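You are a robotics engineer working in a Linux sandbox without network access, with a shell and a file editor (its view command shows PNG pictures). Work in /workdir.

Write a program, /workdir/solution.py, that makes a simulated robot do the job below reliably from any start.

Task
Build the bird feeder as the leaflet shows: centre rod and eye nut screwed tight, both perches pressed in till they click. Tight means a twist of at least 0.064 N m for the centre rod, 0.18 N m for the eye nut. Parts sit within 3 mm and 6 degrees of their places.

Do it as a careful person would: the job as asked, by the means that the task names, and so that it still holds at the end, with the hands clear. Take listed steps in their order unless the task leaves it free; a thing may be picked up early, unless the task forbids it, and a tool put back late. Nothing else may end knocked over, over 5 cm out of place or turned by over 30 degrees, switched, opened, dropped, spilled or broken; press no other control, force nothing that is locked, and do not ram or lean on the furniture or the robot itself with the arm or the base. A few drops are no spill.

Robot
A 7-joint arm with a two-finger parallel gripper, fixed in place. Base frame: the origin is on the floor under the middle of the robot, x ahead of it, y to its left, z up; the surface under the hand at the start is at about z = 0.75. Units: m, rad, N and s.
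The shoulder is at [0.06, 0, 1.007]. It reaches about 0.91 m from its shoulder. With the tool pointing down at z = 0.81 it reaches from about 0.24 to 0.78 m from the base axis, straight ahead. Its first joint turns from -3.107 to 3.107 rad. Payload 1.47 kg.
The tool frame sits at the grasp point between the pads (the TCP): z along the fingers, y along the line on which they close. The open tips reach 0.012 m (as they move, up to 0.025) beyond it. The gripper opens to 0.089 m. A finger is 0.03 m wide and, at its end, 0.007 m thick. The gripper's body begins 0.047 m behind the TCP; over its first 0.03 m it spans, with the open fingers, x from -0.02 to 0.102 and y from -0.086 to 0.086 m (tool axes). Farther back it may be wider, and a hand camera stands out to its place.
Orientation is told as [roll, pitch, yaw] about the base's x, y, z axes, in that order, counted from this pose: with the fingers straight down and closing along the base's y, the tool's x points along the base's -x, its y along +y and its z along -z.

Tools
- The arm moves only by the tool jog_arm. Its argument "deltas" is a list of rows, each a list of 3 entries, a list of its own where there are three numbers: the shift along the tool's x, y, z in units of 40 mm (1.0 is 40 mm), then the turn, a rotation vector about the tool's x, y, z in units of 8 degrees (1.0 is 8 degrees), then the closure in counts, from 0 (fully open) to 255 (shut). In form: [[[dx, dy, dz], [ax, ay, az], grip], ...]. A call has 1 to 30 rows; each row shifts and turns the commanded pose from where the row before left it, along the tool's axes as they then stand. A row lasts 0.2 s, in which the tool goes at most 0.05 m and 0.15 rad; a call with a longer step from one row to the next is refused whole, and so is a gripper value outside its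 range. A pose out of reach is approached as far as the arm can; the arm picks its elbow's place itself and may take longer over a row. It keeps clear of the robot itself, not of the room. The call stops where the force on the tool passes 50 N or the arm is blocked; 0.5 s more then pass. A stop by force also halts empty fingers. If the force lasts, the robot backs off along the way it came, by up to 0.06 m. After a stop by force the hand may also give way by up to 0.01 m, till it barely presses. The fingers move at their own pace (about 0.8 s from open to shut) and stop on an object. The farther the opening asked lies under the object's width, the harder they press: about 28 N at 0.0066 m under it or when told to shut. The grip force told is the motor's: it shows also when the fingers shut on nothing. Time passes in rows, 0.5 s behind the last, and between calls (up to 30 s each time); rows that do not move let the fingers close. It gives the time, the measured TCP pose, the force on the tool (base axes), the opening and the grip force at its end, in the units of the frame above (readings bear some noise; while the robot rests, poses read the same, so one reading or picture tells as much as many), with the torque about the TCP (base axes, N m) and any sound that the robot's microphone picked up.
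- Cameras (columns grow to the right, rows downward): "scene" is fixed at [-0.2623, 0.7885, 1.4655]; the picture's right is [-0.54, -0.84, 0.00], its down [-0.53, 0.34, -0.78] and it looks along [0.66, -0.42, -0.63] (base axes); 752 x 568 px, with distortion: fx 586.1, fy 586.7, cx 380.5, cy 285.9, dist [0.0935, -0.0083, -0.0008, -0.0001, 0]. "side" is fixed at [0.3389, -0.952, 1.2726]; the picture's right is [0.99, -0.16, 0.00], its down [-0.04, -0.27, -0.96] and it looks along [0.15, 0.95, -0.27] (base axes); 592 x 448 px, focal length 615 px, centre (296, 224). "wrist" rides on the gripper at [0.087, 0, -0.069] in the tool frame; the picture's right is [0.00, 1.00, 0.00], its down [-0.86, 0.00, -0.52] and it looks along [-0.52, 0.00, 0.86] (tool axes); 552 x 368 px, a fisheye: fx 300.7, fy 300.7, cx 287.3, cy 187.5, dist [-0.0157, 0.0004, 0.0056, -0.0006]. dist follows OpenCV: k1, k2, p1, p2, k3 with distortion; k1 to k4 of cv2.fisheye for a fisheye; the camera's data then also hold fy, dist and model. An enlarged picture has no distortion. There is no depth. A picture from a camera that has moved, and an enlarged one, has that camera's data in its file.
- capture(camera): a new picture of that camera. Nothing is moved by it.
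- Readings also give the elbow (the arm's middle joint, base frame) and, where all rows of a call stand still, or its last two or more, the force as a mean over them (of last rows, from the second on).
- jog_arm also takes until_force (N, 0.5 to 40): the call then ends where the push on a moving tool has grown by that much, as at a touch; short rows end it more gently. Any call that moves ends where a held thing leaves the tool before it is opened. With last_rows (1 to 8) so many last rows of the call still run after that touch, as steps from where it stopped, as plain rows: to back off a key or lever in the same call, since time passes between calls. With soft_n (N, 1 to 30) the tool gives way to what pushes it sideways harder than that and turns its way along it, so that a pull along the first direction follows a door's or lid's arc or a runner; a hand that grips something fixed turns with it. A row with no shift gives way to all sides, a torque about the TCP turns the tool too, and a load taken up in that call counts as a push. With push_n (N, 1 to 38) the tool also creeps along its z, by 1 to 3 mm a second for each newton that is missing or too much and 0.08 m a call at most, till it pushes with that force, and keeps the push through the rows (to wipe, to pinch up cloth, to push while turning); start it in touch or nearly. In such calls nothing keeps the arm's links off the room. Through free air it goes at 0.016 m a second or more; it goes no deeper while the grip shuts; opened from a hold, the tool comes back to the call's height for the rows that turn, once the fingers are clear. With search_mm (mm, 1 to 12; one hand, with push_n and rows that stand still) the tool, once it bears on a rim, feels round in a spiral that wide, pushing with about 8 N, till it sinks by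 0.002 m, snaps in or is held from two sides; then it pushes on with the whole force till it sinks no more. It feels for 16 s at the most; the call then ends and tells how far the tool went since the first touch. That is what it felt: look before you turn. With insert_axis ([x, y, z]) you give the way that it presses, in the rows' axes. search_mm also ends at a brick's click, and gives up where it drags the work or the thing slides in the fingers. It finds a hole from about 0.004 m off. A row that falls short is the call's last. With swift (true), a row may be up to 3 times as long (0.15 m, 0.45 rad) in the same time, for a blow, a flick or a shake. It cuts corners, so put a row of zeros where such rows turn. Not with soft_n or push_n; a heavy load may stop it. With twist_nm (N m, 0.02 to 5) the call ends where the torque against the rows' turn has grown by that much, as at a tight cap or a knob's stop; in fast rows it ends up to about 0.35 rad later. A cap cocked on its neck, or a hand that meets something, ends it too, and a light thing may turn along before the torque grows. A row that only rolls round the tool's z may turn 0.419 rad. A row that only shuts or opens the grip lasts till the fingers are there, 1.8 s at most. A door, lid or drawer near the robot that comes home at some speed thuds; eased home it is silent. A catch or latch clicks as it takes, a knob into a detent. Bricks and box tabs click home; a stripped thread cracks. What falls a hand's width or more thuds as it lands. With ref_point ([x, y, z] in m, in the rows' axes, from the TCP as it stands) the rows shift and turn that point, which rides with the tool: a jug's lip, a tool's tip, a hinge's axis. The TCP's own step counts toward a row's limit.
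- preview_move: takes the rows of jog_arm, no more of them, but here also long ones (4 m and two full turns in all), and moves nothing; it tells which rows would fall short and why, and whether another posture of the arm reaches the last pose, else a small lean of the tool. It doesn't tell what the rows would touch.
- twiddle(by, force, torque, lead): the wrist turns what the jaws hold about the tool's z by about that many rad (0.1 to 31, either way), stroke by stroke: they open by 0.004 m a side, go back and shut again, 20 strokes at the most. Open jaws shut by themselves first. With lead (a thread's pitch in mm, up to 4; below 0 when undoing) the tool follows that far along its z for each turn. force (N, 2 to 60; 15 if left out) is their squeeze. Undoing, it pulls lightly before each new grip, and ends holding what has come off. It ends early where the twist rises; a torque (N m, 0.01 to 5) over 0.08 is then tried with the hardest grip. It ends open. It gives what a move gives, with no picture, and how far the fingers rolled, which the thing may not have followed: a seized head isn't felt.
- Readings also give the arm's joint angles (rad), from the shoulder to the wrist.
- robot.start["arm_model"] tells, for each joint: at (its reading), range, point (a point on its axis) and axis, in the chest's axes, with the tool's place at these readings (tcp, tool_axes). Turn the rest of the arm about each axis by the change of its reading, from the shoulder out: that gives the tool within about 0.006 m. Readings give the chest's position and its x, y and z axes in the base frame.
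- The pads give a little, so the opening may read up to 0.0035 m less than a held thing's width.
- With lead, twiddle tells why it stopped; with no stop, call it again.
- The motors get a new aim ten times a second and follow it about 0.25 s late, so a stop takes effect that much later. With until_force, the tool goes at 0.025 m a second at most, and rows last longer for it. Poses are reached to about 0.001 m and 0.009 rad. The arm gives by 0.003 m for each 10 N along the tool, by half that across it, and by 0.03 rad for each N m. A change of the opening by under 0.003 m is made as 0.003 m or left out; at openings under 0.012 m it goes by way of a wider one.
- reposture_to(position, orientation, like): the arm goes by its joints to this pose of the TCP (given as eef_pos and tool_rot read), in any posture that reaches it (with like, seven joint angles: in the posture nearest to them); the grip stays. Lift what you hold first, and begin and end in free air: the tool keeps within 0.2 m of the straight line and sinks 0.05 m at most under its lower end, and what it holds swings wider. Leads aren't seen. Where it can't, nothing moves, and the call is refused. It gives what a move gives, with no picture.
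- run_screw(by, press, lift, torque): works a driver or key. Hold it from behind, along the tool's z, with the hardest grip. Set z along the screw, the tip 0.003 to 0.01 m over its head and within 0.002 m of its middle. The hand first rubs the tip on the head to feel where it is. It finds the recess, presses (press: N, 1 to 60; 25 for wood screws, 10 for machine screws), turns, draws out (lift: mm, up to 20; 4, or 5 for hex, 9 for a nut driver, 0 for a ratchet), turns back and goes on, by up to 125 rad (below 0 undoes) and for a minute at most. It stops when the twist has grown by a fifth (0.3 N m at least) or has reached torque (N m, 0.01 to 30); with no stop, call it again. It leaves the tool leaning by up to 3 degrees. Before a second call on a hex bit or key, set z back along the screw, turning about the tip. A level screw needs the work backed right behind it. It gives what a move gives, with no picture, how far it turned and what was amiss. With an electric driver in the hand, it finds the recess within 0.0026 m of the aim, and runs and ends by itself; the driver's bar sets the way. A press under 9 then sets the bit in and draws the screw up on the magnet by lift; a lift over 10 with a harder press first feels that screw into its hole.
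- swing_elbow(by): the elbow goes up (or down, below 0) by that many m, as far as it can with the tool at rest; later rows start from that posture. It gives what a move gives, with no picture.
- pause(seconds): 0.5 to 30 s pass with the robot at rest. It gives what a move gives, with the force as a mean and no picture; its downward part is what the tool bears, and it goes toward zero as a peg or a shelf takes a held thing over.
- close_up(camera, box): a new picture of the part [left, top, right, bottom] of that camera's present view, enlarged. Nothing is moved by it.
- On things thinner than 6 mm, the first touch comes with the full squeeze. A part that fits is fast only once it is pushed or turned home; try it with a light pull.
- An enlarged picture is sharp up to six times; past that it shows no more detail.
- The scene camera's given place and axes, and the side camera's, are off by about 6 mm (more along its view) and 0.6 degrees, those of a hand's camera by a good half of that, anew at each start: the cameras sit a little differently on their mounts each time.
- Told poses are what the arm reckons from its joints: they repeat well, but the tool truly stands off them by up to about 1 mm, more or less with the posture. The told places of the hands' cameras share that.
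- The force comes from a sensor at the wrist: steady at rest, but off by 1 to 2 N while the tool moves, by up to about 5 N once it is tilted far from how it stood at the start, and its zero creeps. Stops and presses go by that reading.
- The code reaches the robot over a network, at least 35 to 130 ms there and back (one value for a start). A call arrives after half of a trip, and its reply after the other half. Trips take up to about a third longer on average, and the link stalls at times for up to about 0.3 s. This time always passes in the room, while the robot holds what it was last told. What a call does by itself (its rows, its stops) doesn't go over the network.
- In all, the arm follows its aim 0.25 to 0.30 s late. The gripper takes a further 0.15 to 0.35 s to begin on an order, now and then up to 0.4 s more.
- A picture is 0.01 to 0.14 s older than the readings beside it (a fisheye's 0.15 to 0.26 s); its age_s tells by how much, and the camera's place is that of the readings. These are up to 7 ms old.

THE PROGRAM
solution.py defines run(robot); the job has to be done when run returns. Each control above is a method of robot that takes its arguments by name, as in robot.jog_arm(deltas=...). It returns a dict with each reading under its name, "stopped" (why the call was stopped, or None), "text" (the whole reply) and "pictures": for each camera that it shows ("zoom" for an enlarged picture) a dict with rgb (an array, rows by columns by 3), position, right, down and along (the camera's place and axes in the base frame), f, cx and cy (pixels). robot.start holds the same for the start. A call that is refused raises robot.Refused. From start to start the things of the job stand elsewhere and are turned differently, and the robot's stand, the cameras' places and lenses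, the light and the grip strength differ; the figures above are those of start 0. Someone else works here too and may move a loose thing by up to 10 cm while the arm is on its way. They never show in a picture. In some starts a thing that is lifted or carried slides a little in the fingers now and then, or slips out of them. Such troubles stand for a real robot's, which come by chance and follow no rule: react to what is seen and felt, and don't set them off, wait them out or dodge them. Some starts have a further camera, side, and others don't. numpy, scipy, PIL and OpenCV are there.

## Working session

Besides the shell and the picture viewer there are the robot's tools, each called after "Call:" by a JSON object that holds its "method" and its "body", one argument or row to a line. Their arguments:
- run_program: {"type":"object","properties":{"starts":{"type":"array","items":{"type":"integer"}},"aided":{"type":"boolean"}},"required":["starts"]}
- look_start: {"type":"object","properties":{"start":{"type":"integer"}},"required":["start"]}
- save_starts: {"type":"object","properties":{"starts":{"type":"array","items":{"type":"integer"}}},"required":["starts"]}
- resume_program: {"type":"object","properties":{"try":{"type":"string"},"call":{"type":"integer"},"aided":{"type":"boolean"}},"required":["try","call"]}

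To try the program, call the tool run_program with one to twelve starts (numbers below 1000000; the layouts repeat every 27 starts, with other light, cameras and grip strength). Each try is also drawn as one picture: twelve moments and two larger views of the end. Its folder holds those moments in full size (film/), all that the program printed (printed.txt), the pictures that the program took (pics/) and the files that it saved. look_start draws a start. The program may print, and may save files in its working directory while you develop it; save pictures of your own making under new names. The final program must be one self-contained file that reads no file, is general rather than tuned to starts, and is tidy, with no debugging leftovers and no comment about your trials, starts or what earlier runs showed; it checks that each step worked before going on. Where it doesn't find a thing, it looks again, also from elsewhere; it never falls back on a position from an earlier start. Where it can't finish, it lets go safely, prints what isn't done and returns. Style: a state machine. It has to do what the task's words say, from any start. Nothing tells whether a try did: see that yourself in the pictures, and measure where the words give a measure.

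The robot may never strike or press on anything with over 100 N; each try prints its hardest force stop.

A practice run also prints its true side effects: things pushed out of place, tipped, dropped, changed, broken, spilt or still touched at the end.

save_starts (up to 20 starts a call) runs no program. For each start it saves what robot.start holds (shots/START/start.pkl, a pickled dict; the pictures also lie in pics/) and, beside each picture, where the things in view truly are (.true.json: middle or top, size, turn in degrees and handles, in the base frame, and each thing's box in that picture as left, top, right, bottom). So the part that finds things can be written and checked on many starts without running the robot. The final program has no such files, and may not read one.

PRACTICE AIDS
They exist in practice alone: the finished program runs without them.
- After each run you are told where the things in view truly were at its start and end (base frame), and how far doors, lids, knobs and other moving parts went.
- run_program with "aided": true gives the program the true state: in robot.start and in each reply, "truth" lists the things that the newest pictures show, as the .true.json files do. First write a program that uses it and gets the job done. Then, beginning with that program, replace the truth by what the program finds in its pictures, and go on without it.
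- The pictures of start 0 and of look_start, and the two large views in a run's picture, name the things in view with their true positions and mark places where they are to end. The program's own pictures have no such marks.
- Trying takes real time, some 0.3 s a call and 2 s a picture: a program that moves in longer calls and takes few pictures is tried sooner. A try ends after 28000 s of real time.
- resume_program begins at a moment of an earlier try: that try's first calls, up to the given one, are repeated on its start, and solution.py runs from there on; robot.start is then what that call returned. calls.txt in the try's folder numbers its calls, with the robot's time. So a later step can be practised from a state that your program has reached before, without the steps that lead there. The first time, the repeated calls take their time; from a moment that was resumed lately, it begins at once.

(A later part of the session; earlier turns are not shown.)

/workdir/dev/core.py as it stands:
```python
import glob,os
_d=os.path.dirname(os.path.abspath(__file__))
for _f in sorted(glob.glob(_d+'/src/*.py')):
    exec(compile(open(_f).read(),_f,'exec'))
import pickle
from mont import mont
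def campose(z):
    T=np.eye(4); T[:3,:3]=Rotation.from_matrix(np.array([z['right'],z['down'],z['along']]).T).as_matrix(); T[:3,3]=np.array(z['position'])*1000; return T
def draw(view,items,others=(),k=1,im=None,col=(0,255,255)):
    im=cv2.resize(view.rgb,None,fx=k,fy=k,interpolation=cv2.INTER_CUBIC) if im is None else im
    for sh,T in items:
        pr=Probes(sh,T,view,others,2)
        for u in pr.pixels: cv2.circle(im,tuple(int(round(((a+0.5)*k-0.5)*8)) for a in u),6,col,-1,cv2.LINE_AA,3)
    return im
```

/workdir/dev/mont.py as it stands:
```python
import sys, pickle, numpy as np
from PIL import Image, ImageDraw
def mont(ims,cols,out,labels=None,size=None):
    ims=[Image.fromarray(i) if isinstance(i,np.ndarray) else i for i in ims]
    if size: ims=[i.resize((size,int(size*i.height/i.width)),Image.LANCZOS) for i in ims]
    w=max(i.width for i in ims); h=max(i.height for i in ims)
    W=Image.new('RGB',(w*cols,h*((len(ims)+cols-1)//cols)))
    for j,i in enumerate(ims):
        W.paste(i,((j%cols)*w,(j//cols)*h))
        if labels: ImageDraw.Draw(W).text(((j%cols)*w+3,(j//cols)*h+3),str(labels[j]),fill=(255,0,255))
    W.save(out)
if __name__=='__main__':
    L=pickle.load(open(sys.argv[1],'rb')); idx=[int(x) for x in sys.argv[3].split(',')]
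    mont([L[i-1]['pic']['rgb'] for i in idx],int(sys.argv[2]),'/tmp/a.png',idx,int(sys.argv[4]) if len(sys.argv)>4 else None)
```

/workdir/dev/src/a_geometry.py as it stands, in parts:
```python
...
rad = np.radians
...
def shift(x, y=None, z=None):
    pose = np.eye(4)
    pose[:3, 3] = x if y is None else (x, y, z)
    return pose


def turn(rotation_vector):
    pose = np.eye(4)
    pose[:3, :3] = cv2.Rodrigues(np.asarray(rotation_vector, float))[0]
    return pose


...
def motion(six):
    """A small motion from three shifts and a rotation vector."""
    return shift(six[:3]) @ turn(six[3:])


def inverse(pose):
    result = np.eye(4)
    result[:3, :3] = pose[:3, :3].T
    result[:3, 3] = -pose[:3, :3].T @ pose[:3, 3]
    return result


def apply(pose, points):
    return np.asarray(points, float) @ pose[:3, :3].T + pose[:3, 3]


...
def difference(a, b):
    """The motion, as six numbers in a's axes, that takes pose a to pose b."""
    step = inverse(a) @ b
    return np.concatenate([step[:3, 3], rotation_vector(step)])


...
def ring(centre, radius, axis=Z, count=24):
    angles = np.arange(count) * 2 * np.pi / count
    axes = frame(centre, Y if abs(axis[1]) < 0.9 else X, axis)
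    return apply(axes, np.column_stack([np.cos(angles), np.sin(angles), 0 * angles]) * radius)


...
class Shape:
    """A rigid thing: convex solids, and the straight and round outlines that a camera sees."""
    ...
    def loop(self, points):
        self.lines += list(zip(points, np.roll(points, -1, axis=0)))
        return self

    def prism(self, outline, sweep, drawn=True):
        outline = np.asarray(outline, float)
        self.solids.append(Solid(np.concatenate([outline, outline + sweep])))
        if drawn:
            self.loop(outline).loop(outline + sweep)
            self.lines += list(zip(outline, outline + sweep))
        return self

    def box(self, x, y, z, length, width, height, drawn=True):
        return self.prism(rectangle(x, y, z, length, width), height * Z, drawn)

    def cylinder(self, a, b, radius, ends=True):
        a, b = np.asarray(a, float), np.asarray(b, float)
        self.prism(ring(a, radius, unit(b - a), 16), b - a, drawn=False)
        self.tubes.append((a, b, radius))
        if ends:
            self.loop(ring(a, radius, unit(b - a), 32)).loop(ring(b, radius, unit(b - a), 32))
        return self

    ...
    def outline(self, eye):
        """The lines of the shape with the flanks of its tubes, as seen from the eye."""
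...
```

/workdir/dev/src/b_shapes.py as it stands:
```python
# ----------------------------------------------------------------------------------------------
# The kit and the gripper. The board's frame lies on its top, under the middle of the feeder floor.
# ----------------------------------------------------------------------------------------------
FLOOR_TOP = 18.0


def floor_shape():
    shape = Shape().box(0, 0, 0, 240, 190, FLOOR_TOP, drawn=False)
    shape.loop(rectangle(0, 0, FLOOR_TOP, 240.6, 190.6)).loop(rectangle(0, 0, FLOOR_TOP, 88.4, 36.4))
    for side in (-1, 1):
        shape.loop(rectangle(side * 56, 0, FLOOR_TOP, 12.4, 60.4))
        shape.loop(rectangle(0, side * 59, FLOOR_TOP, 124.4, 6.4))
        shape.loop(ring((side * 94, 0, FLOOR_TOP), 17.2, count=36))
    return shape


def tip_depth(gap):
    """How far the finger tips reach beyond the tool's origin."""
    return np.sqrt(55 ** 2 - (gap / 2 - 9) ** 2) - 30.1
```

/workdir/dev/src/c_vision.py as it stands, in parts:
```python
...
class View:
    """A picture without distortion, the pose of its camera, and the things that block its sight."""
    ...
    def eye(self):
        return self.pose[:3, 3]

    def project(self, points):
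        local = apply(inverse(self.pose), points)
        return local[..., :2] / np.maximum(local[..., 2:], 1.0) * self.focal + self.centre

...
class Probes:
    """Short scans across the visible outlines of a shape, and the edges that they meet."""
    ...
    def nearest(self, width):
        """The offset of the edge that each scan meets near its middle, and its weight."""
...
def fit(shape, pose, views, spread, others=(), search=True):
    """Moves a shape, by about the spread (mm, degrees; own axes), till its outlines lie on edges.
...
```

View /tmp/a.png

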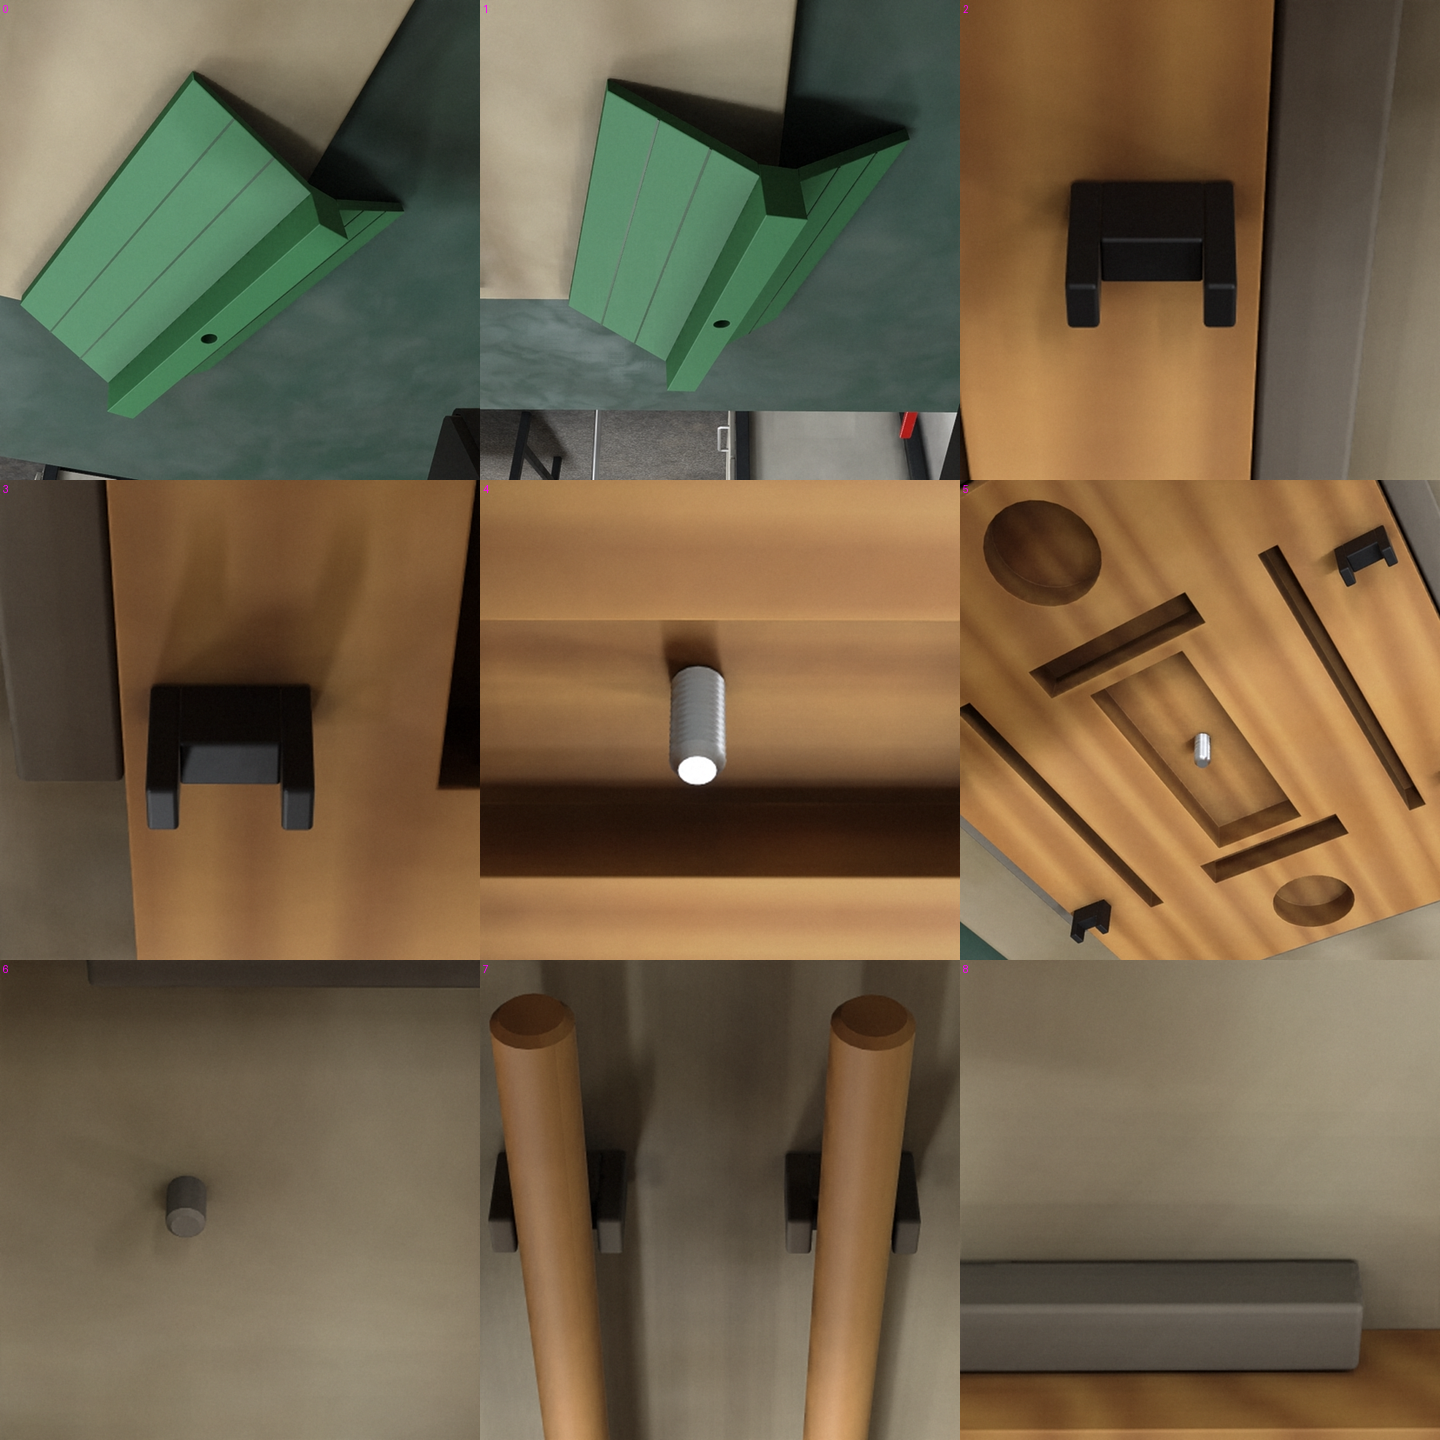

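View /tmp/b.png

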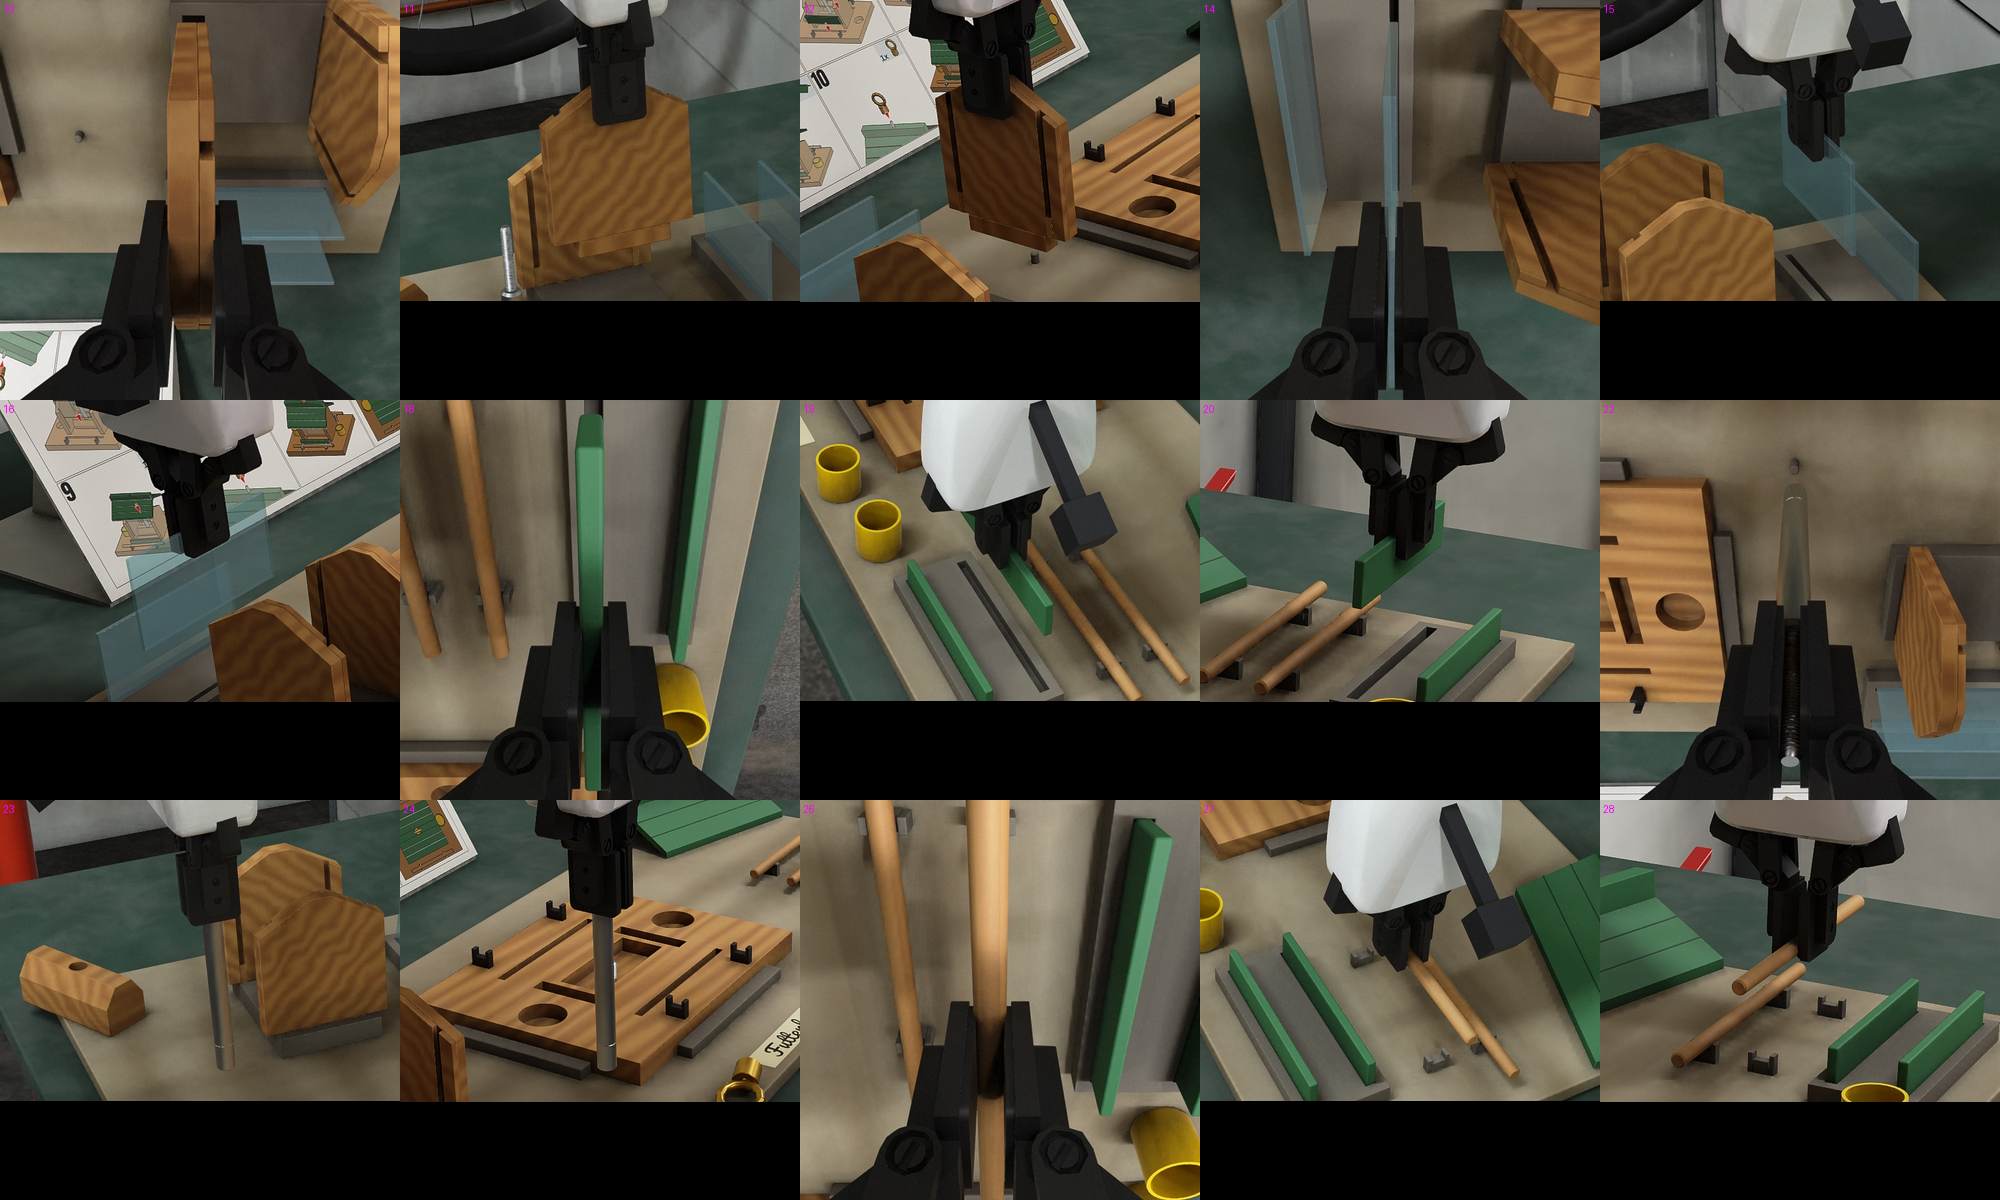

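```bash
cd /workdir/dev; cat > pfit.py <<'E'
from core import *
from scipy.optimize import least_squares
def mkview(l,Xc=np.eye(4)):
    z=l['pic']; return View(z['rgb'],z['f'],(z['cx'],z['cy']),campose(z)@(Xc if l.get('cam','wrist')=='wrist' else np.eye(4)))
def pfit(fn,p,obs,spread=(5,5,5,2,2,2),psig=2.0,its=4,out='/tmp/a.png',cols=3,size=None):
    p=np.array(p,float); V=[o[0] for o in obs]; Ts=[]
    for o in obs:
        T,sc,n=fit(fn(p),o[1],[o[0]],o[2] if len(o)>2 else spread); Ts.append(T); print(' ',round(sc,2),round(n),(difference(o[1],T)*[1,1,1,57,57,57]).round(1))
    n=len(p)
    for it in range(its):
        data=[]; sh=fn(p); shs=[fn(p+0.01*e) for e in np.eye(n)]
        for v,T in zip(V,Ts):
            pr=Probes(sh,T,v,(),14); o,w=pr.nearest([6,4,2,2,2,2][it]); eye=apply(inverse(T),v.eye); lines=sh.outline(eye)
            d=lines[:,1]-lines[:,0]; t=np.clip(((pr.points[:,None]-lines[:,0])*d).sum(2)/((d*d).sum(1)+1e-12),0,1)
            idx=np.linalg.norm(lines[:,0]+t[...,None]*d-pr.points[:,None],axis=2).argmin(1); t=t[np.arange(len(idx)),idx][:,None]
            pts=lambda L_:L_[idx,0]*(1-t)+L_[idx,1]*t
            Jp=np.array([((v.project(apply(T,pts(s.outline(eye))))-pr.pixels)*pr.across).sum(1)/0.01 for s in shs]).T
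            data.append((o,w,pr.slopes,Jp))
        def res(x):
            return np.concatenate([np.sqrt(w)*(o-J@x[n+6*k:n+6+6*k]-Jp@x[:n]) for k,(o,w,J,Jp) in enumerate(data)]+[x[:n]/psig,x[n:]*np.tile([.3,.3,.3,40,40,40],len(V))])
        x=least_squares(res,np.zeros(n+6*len(V)),loss='cauchy',f_scale=[2,1.5,.7,.7,.7,.7][it]).x
        p=p+x[:n]; Ts=[T@motion(x[n+6*k:n+6+6*k]) for k,T in enumerate(Ts)]
    print(fn.__name__,p.round(2),np.median(abs(res(x))).round(2))
    return p,Ts,[draw(v,[(fn(p),T)]) for v,T in zip(V,Ts)]
L4=pickle.load(open('/workdir/runs/004_start0/log.pkl','rb'))
L6=pickle.load(open('/workdir/runs/006_start0/log.pkl','rb'))
L9=pickle.load(open('/workdir/runs/009_start20/log.pkl','rb'))
x0=np.load('/tmp/x0.npy'); X0=motion(x0[:6]); B0=shift(474,388.5,762)@turn(Z*rad(-45))@motion(np.r_[x0[6:9],0,0,x0[9]])
B20=shift(510,40,762)@turn(Z*rad(-90))
def png(f):
    import json
    z=json.load(open(f+'.json')); z['rgb']=cv2.imread(f+'.png')[...,::-1].copy(); return mkview(dict(pic=z,cam='scene'))
B5=shift(332.4,388.5,762)@turn(Z*rad(-45))
E
cat > f1.py <<'E'
from pfit import *
def gable(p):
    th,hs,wt,gy,gw,gz,gd=p
    s=Shape().prism([(-6,-45,th),(-6,45,th),(-6,45,hs),(-6,wt,108),(-6,-wt,108),(-6,-45,hs)],12*X).box(0,0,0,12,60,th)
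    top=lambda y:108-(abs(y)-wt)*(108-hs)/(45-wt)
    for k in(-1,1):
        a,b=k*(gy-gw/2),k*(gy+gw/2)
        s.loop(np.array([(6,a,gz),(6,b,gz),(6,b,top(b)),(6-gd,b,top(b)),(6-gd,a,top(a)),(6,a,top(a))]))
    return s
g1=shift(-335,-10,4); g2=shift(-255,-10,4)@turn(Z*np.pi)
obs=[(mkview(L4[i],X0),B0@g) for i in (24,26,30) for g in (g1,g2)]
rack=Shape().box(-295,-10,0,110,76,16)
for o,g in zip(obs,(g2,g1)*3): o[0].blockers=[(gable((12,90,10,34,4,20,4)),B0@g),(rack,B0)]
obs+=[(mkview(L9[i]),B20@shift(0,0,70)@g2,(14,14,14,1,1,1)) for i in (11,12)]
obs+=[(png('/workdir/runs/003_start5/pics/007_zoom'),B5@g,(14,14,14,1,1,1)) for g in (g2,)]
p,Ts,ims=pfit(gable,(12,90,8,34,4,22,4),obs,spread=(2,2,2,1,1,1),its=5)
mont([ims[i] for i in (0,1,4,6,7,8)],3,'/tmp/a.png',size=600)
def wedge(p):
    h,w,r=p
    return Shape().prism([(-44,-18,0),(-44,18,0),(-44,18,h),(-44,w,36),(-44,-w,36),(-44,-18,h)],88*X).loop(ring((0,0,36),r))
W=B0@shift(-396,-12,0)@turn(Z*rad(-118))
p,Ts,i1=pfit(wedge,(22,8,6.5),[(mkview(L6[i],X0),W) for i in (11,12)],its=5)
def roof(p):
    w,zb,zt,ze,yi,r,zu=p
    s=Shape().box(0,0,zb,164,2*w,57-zb).loop(ring((0,0,57),r))
    for k in(-1,1): s.prism([(-82,k*w,zt),(-82,k*64,ze),(-82,k*yi,0),(-82,k*w,zu)],164*X)
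    return s
Rf=B20@shift(345,133,22)@turn(Z*rad(164))@turn(X*rad(5))@shift(0,0,-28.5)
p,Ts,i2=pfit(roof,(8,31,37,5,61,3.5,31),[(mkview(L9[i]),Rf,(8,8,8,8,3,3)) for i in (0,1)]+[(png('/workdir/runs/003_start5/pics/008_zoom'),B5@shift(335,101,0)@turn(Z*rad(-86)),(14,14,14,1,1,1))],its=6)
def nut(p):
    h,r,zc,ro,ri=p
    s=Shape().cylinder((0,0,0),(0,0,h),r)
    return s.loop(ring((0,0,zc),ro,Y)).loop(ring((0,0,zc),ri,Y))
N=B0@shift(-208,-158,7)@turn(Z*rad(18-90))@turn(X*rad(106))@shift(0,0,-24)
best=max((fit(nut((16,9,31,17,11)),B0@shift(-208,-158,7)@turn(Z*rad(a))@turn(X*rad(106))@shift(0,0,-24),[mkview(L6[i],X0) for i in (9,10)],(4,4,3,5,8,5)) for a in range(0,360,15)),key=lambda r:r[1])
print(best[1:],difference(B0,best[0]))
p,Ts,i3=pfit(nut,(16,9,31,17,11),[(mkview(L6[i],X0),best[0],(1,1,1,1,1,1)) for i in (9,10)],its=5)
def rod(p):
    h,r,c=p
    return Shape().cylinder((0,0,0),(0,0,h),6).cylinder((0,0,h+c),(0,0,146),r)
p,Ts,i4=pfit(rod,(105,3,1),[(mkview(L6[7],X0),B0@shift(-175,-105,0),(3,3,1,1,1,0.01))],its=5)
mont(i1+i2+i3+i4,4,'/tmp/b.png',size=480)
E
python3 f1.py
```

```text
  0.73 184 [ 0.2  0.6 -1.2  0.  -0.2 -0.8]
  0.63 127 [ 0.1 -0.8 -1.7 -0.1 -0.  -0.4]
  0.66 126 [ 1.   0.  -3.  -0.1  0.4  0.8]
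  0.73 184 [-1.6  0.  -2.7  0.  -0.6  2.2]
  0.71 156 [ 0.8  0.8  0.9  0.1 -0.1  0.2]
  0.62 151 [ 1.1 -0.9 -0.4 -0.1  0.2 -0.3]
  0.68 290 [  6.  -10.5  -6.8  -0.6  -0.5  -1.4]
  0.83 305 [-2.8 -8.3 -4.6 -0.6  1.4  0.9]
  0.76 294 [-0.   3.8 -1.3  0.6 -0.2  0.4]
gable [11.31 86.52  7.97 34.18  3.66 25.41  3.89] 0.25
  0.74 391 [-0.4  0.8  0.3  0.3  0.1  0. ]
  0.8 441 [-0.3  0.5 -0.2 -0.   0.  -0.3]
wedge [21.48  8.12  6.5 ] 0.33
  0.79 361 [-6.  -0.6  4.   0.   0.1 -0.5]
  0.77 344 [-3.6  1.4  3.5 -0.5 -0.  -0.4]
  0.69 272 [ 4.1  2.4  3.8 -1.4  0.3  1.3]
roof [ 8.11 33.17 39.16  6.7  63.61  3.4  32.8 ] 0.12
(np.float64(0.5025456117880377), np.float64(456.9914654958076)) [-214.99184114 -136.13156071   12.57471202    1.86420756    0.29992208
    0.24036302]
  0.46 199 [-0.5 -0.3  0.   0.4  0.4 -0.4]
  0.53 252 [ 0.2 -0.8  0.   0.3  0.2  0.3]
nut [15.68  8.91 30.21 16.16 10.41] 0.69
  0.79 160 [-2.   0.4 -0.3  0.   0.8 -0. ]
rod [105.36   2.95   1.92] 0.17
```

View /tmp/a.png

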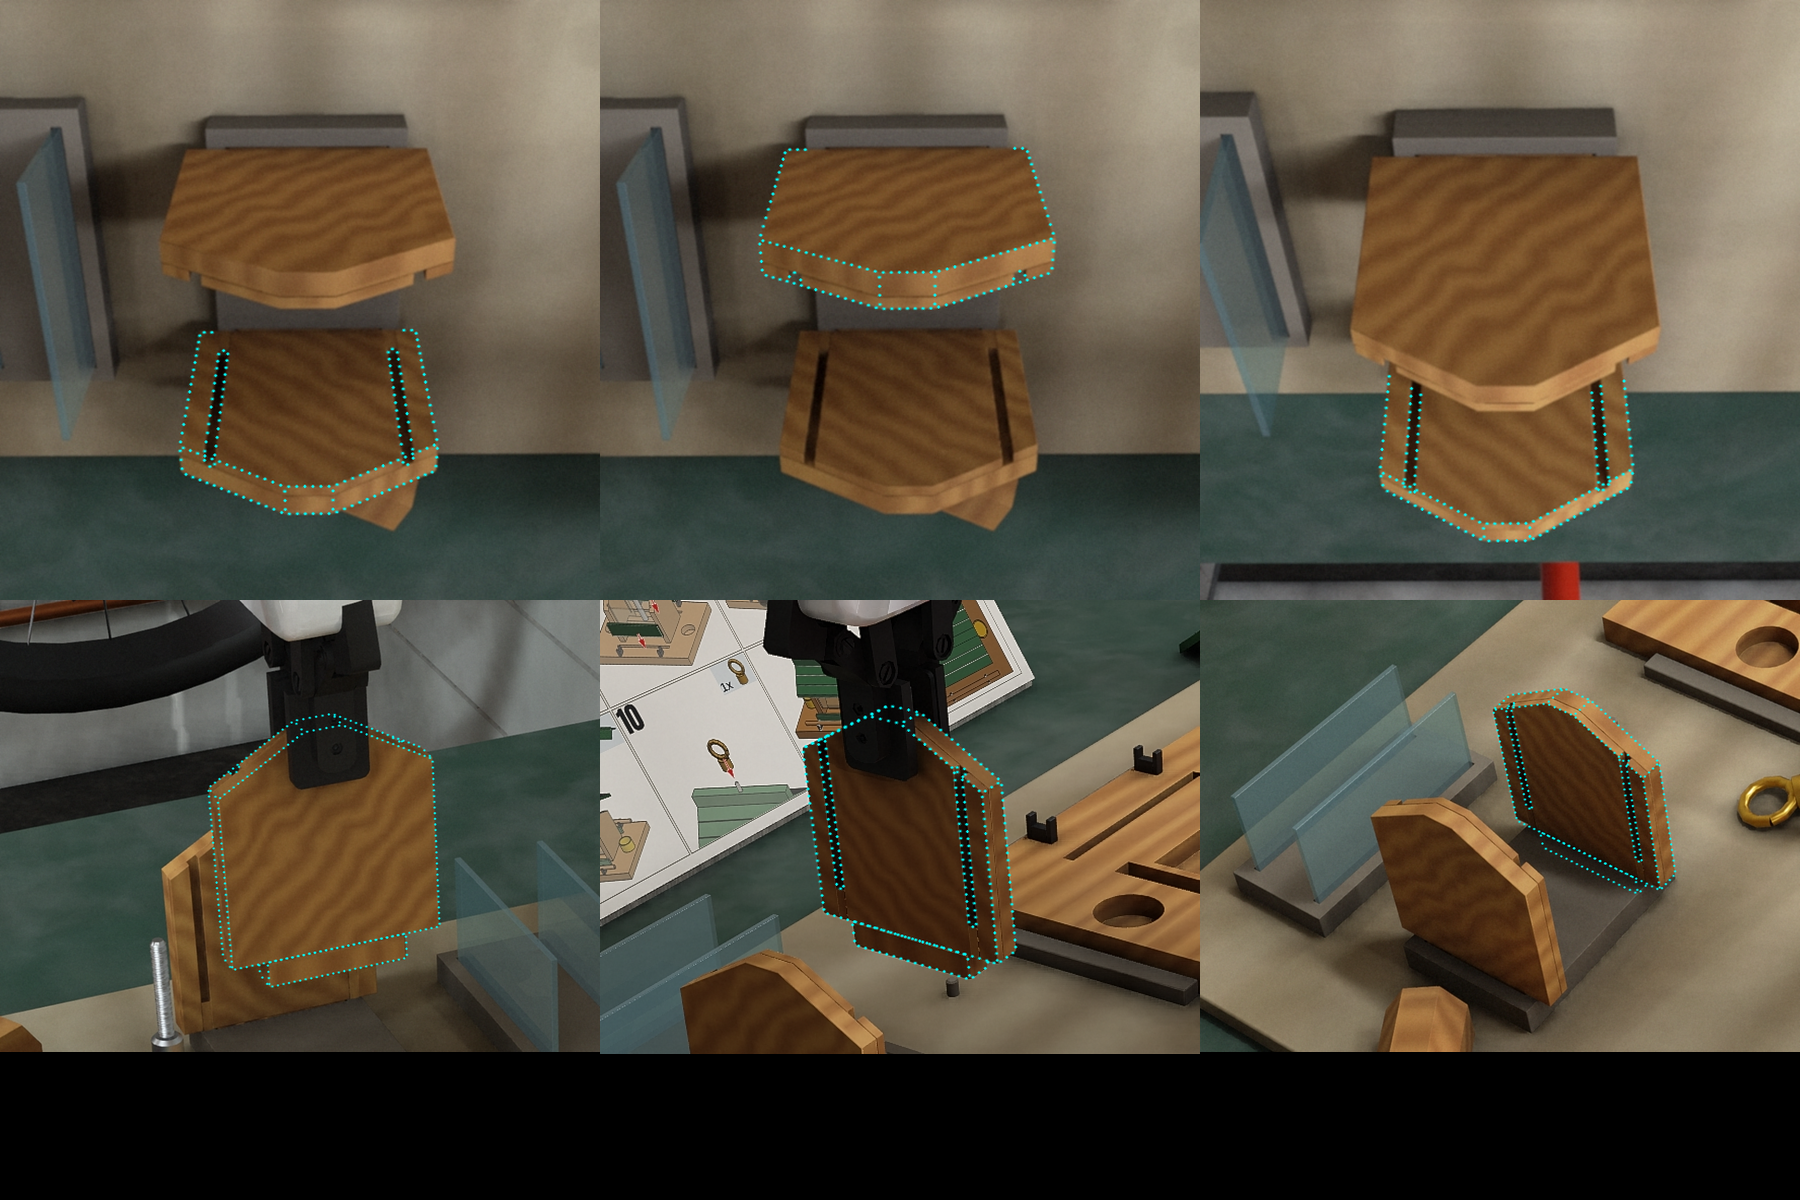

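View /tmp/b.png

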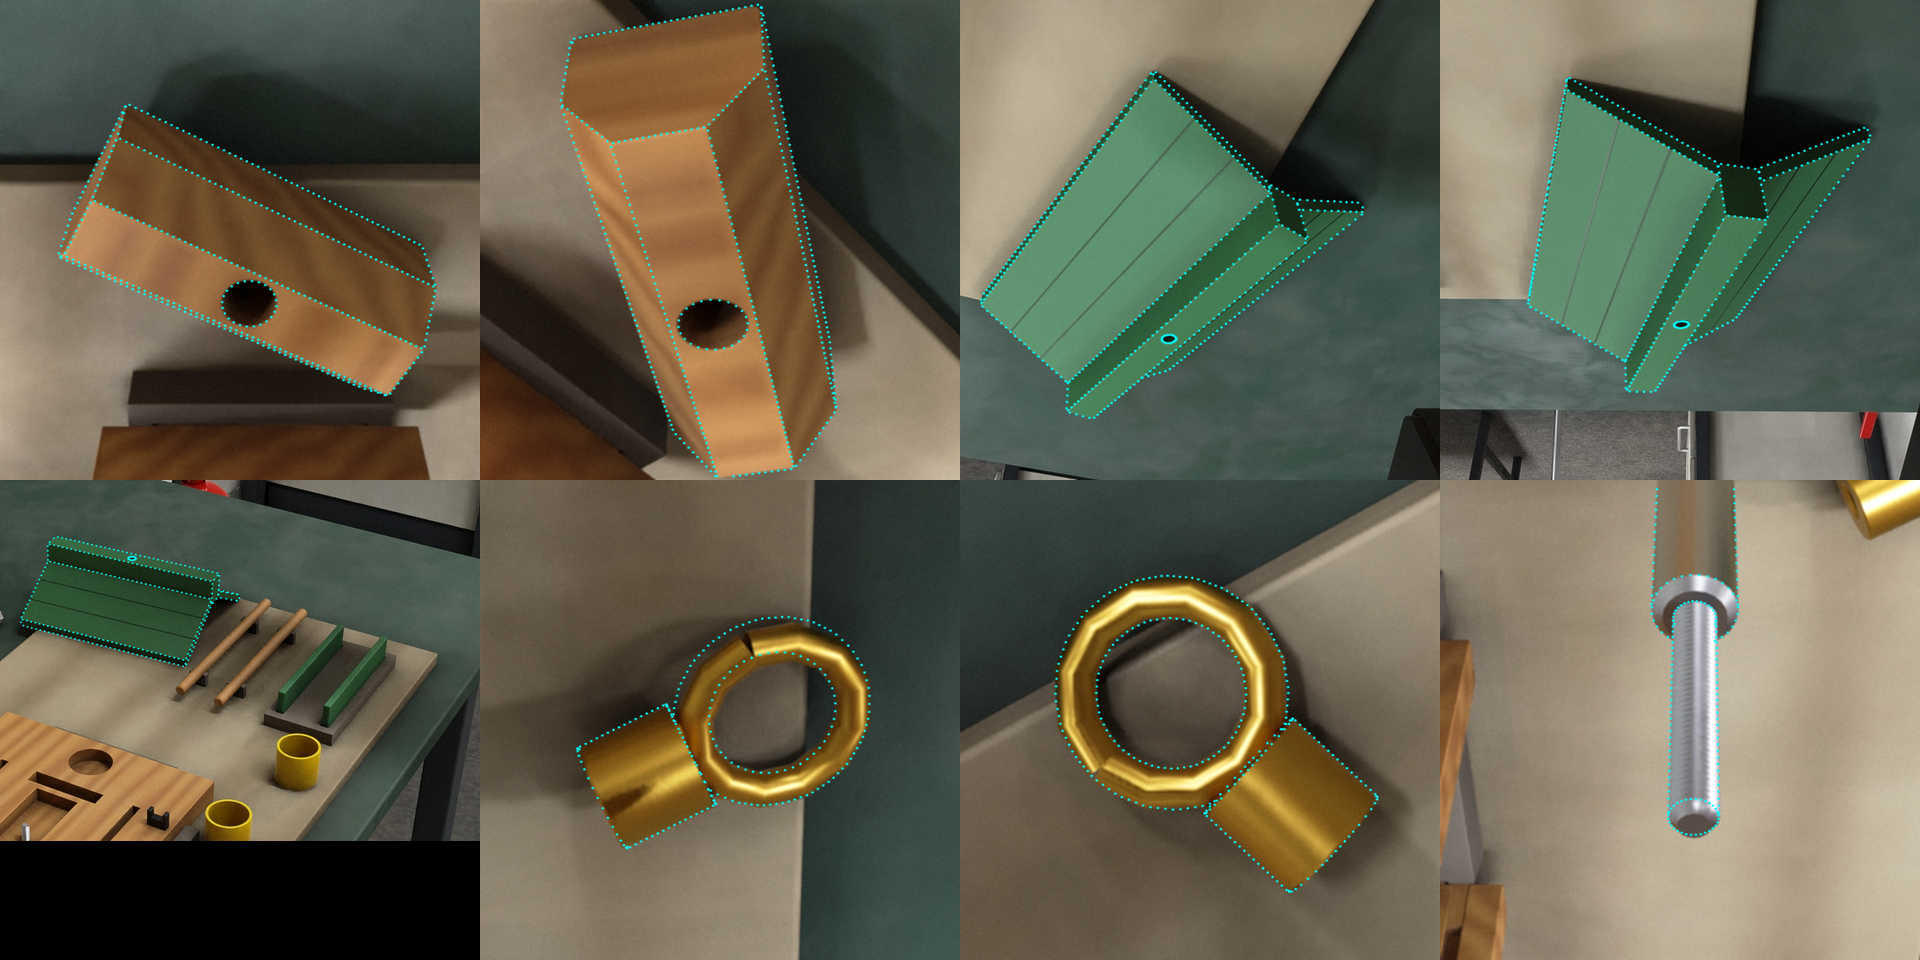

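```bash
cd /workdir
cd dev; cat > f2.py <<'E'
from pfit import *
import json
def truth(i):
    T={}
    for f in glob.glob(f'/workdir/shots/{i}/pics/*.true.json'):
        for x in json.load(open(f))['things']: T[(x['name'],tuple(x['centre']))]=x
    return list(T.values())
def trueboard(i):
    t=truth(i); rod=[x for x in t if 'rod' in x['name']][0]; pe=[x for x in t if 'perch' in x['name']][0]
    B=turn(Z*rad(pe['yaw'])); B[:3,3]=np.array(rod['centre'])*1000-B[:3,:3]@[-175,-105,0]; B[2,3]=762; return B
if __name__=='__main__':
    ims=[]
    for i in range(27):
        z=pickle.load(open(f'/workdir/shots/{i}/start.pkl','rb'))['pictures']['scene']
        K=np.array([[z['f'],0,z['cx']],[0,z.get('fy',z['f']),z['cy']],[0,0,1]])
        v=View(cv2.undistort(z['rgb'],K,np.array(z.get('dist',np.zeros(5)))),z['f'],(z['cx'],z['cy']),campose(z)); B=trueboard(i)
        T,sc,n=fit(floor_shape(),B,[v],(20,20,2,.3,.3,1))
        xs,ys=np.meshgrid(np.arange(-450,450,2.),np.arange(400,-260,-2.))
        uv=v.project(apply(T,np.stack([xs,ys,0*xs-12],-1))).astype('f4'); im=cv2.remap(v.rgb,uv,None,cv2.INTER_LINEAR)
        for y in (200,250,300): im[(400-y)//2,::3]=(255,0,0)
        ims.append(im)
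    mont(ims,6,'/tmp/a.png',list(range(27)),330)
    def racks(p):
        return Shape().box(-295,-10,0,p[0],p[1],p[2]).box(-295,103,0,p[3],p[4],p[5])
    p,Ts,i1=pfit(racks,(106,74,16,121,58,12),[(mkview(L4[i],X0),B0,(1,1,1,.1,.1,.1)) for i in (24,26,25,27)]+[(png('/workdir/runs/003_start5/pics/007_zoom'),B5@shift(0,-4,-1),(4,4,2,.1,.1,.1))],its=5)
    def tr(p):
        return Shape().box(300,-115,0,p[0],p[1],p[2])
    p,Ts,i2=pfit(tr,(138,58,12),[(mkview(L4[i],X0),B0,(2,2,1,.1,.1,.1)) for i in (32,33)],its=5)
    def fence(p):
        s=floor_shape()
        for k in(-1,1): s.box(k*p[0],0,0,p[1],p[2],p[3]).box(0,k*p[4],0,p[5],p[1],p[3])
        for k in(-1,1):
            for j in (-1,1):
                s.box(k*p[6],j*p[7],18,p[8],p[9],p[10])
                for m in(-1,1): s.box(k*p[6],j*p[7]+m*(p[9]/2-1.5),18,p[8],3,14)
        return s
    p,Ts,i3=pfit(fence,(126,10,114,8,101,144,50,85,6,15,8),[(mkview(L4[i],X0),B0,(1,1,1,.1,.1,.1)) for i in (11,13,15,17,21)]+[(mkview(L9[i]),B20,(4,4,4,.3,.3,.3)) for i in (2,3,5)],its=6)
    mont(i1[:1]+i1[2:3]+i1[4:]+i2[:1]+i3[1:2]+i3[5:],4,'/tmp/b.png',size=480)
E
python3 f2.py | grep -v "^  "
```

```text
racks [106.3   75.22  15.24 121.95  57.89  13.5 ] 0.19
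tr [138.13  57.83  10.74] 0.24
fence [126.97  11.61 113.58   8.32 101.91 144.18  49.91  84.2    5.51  15.89
```

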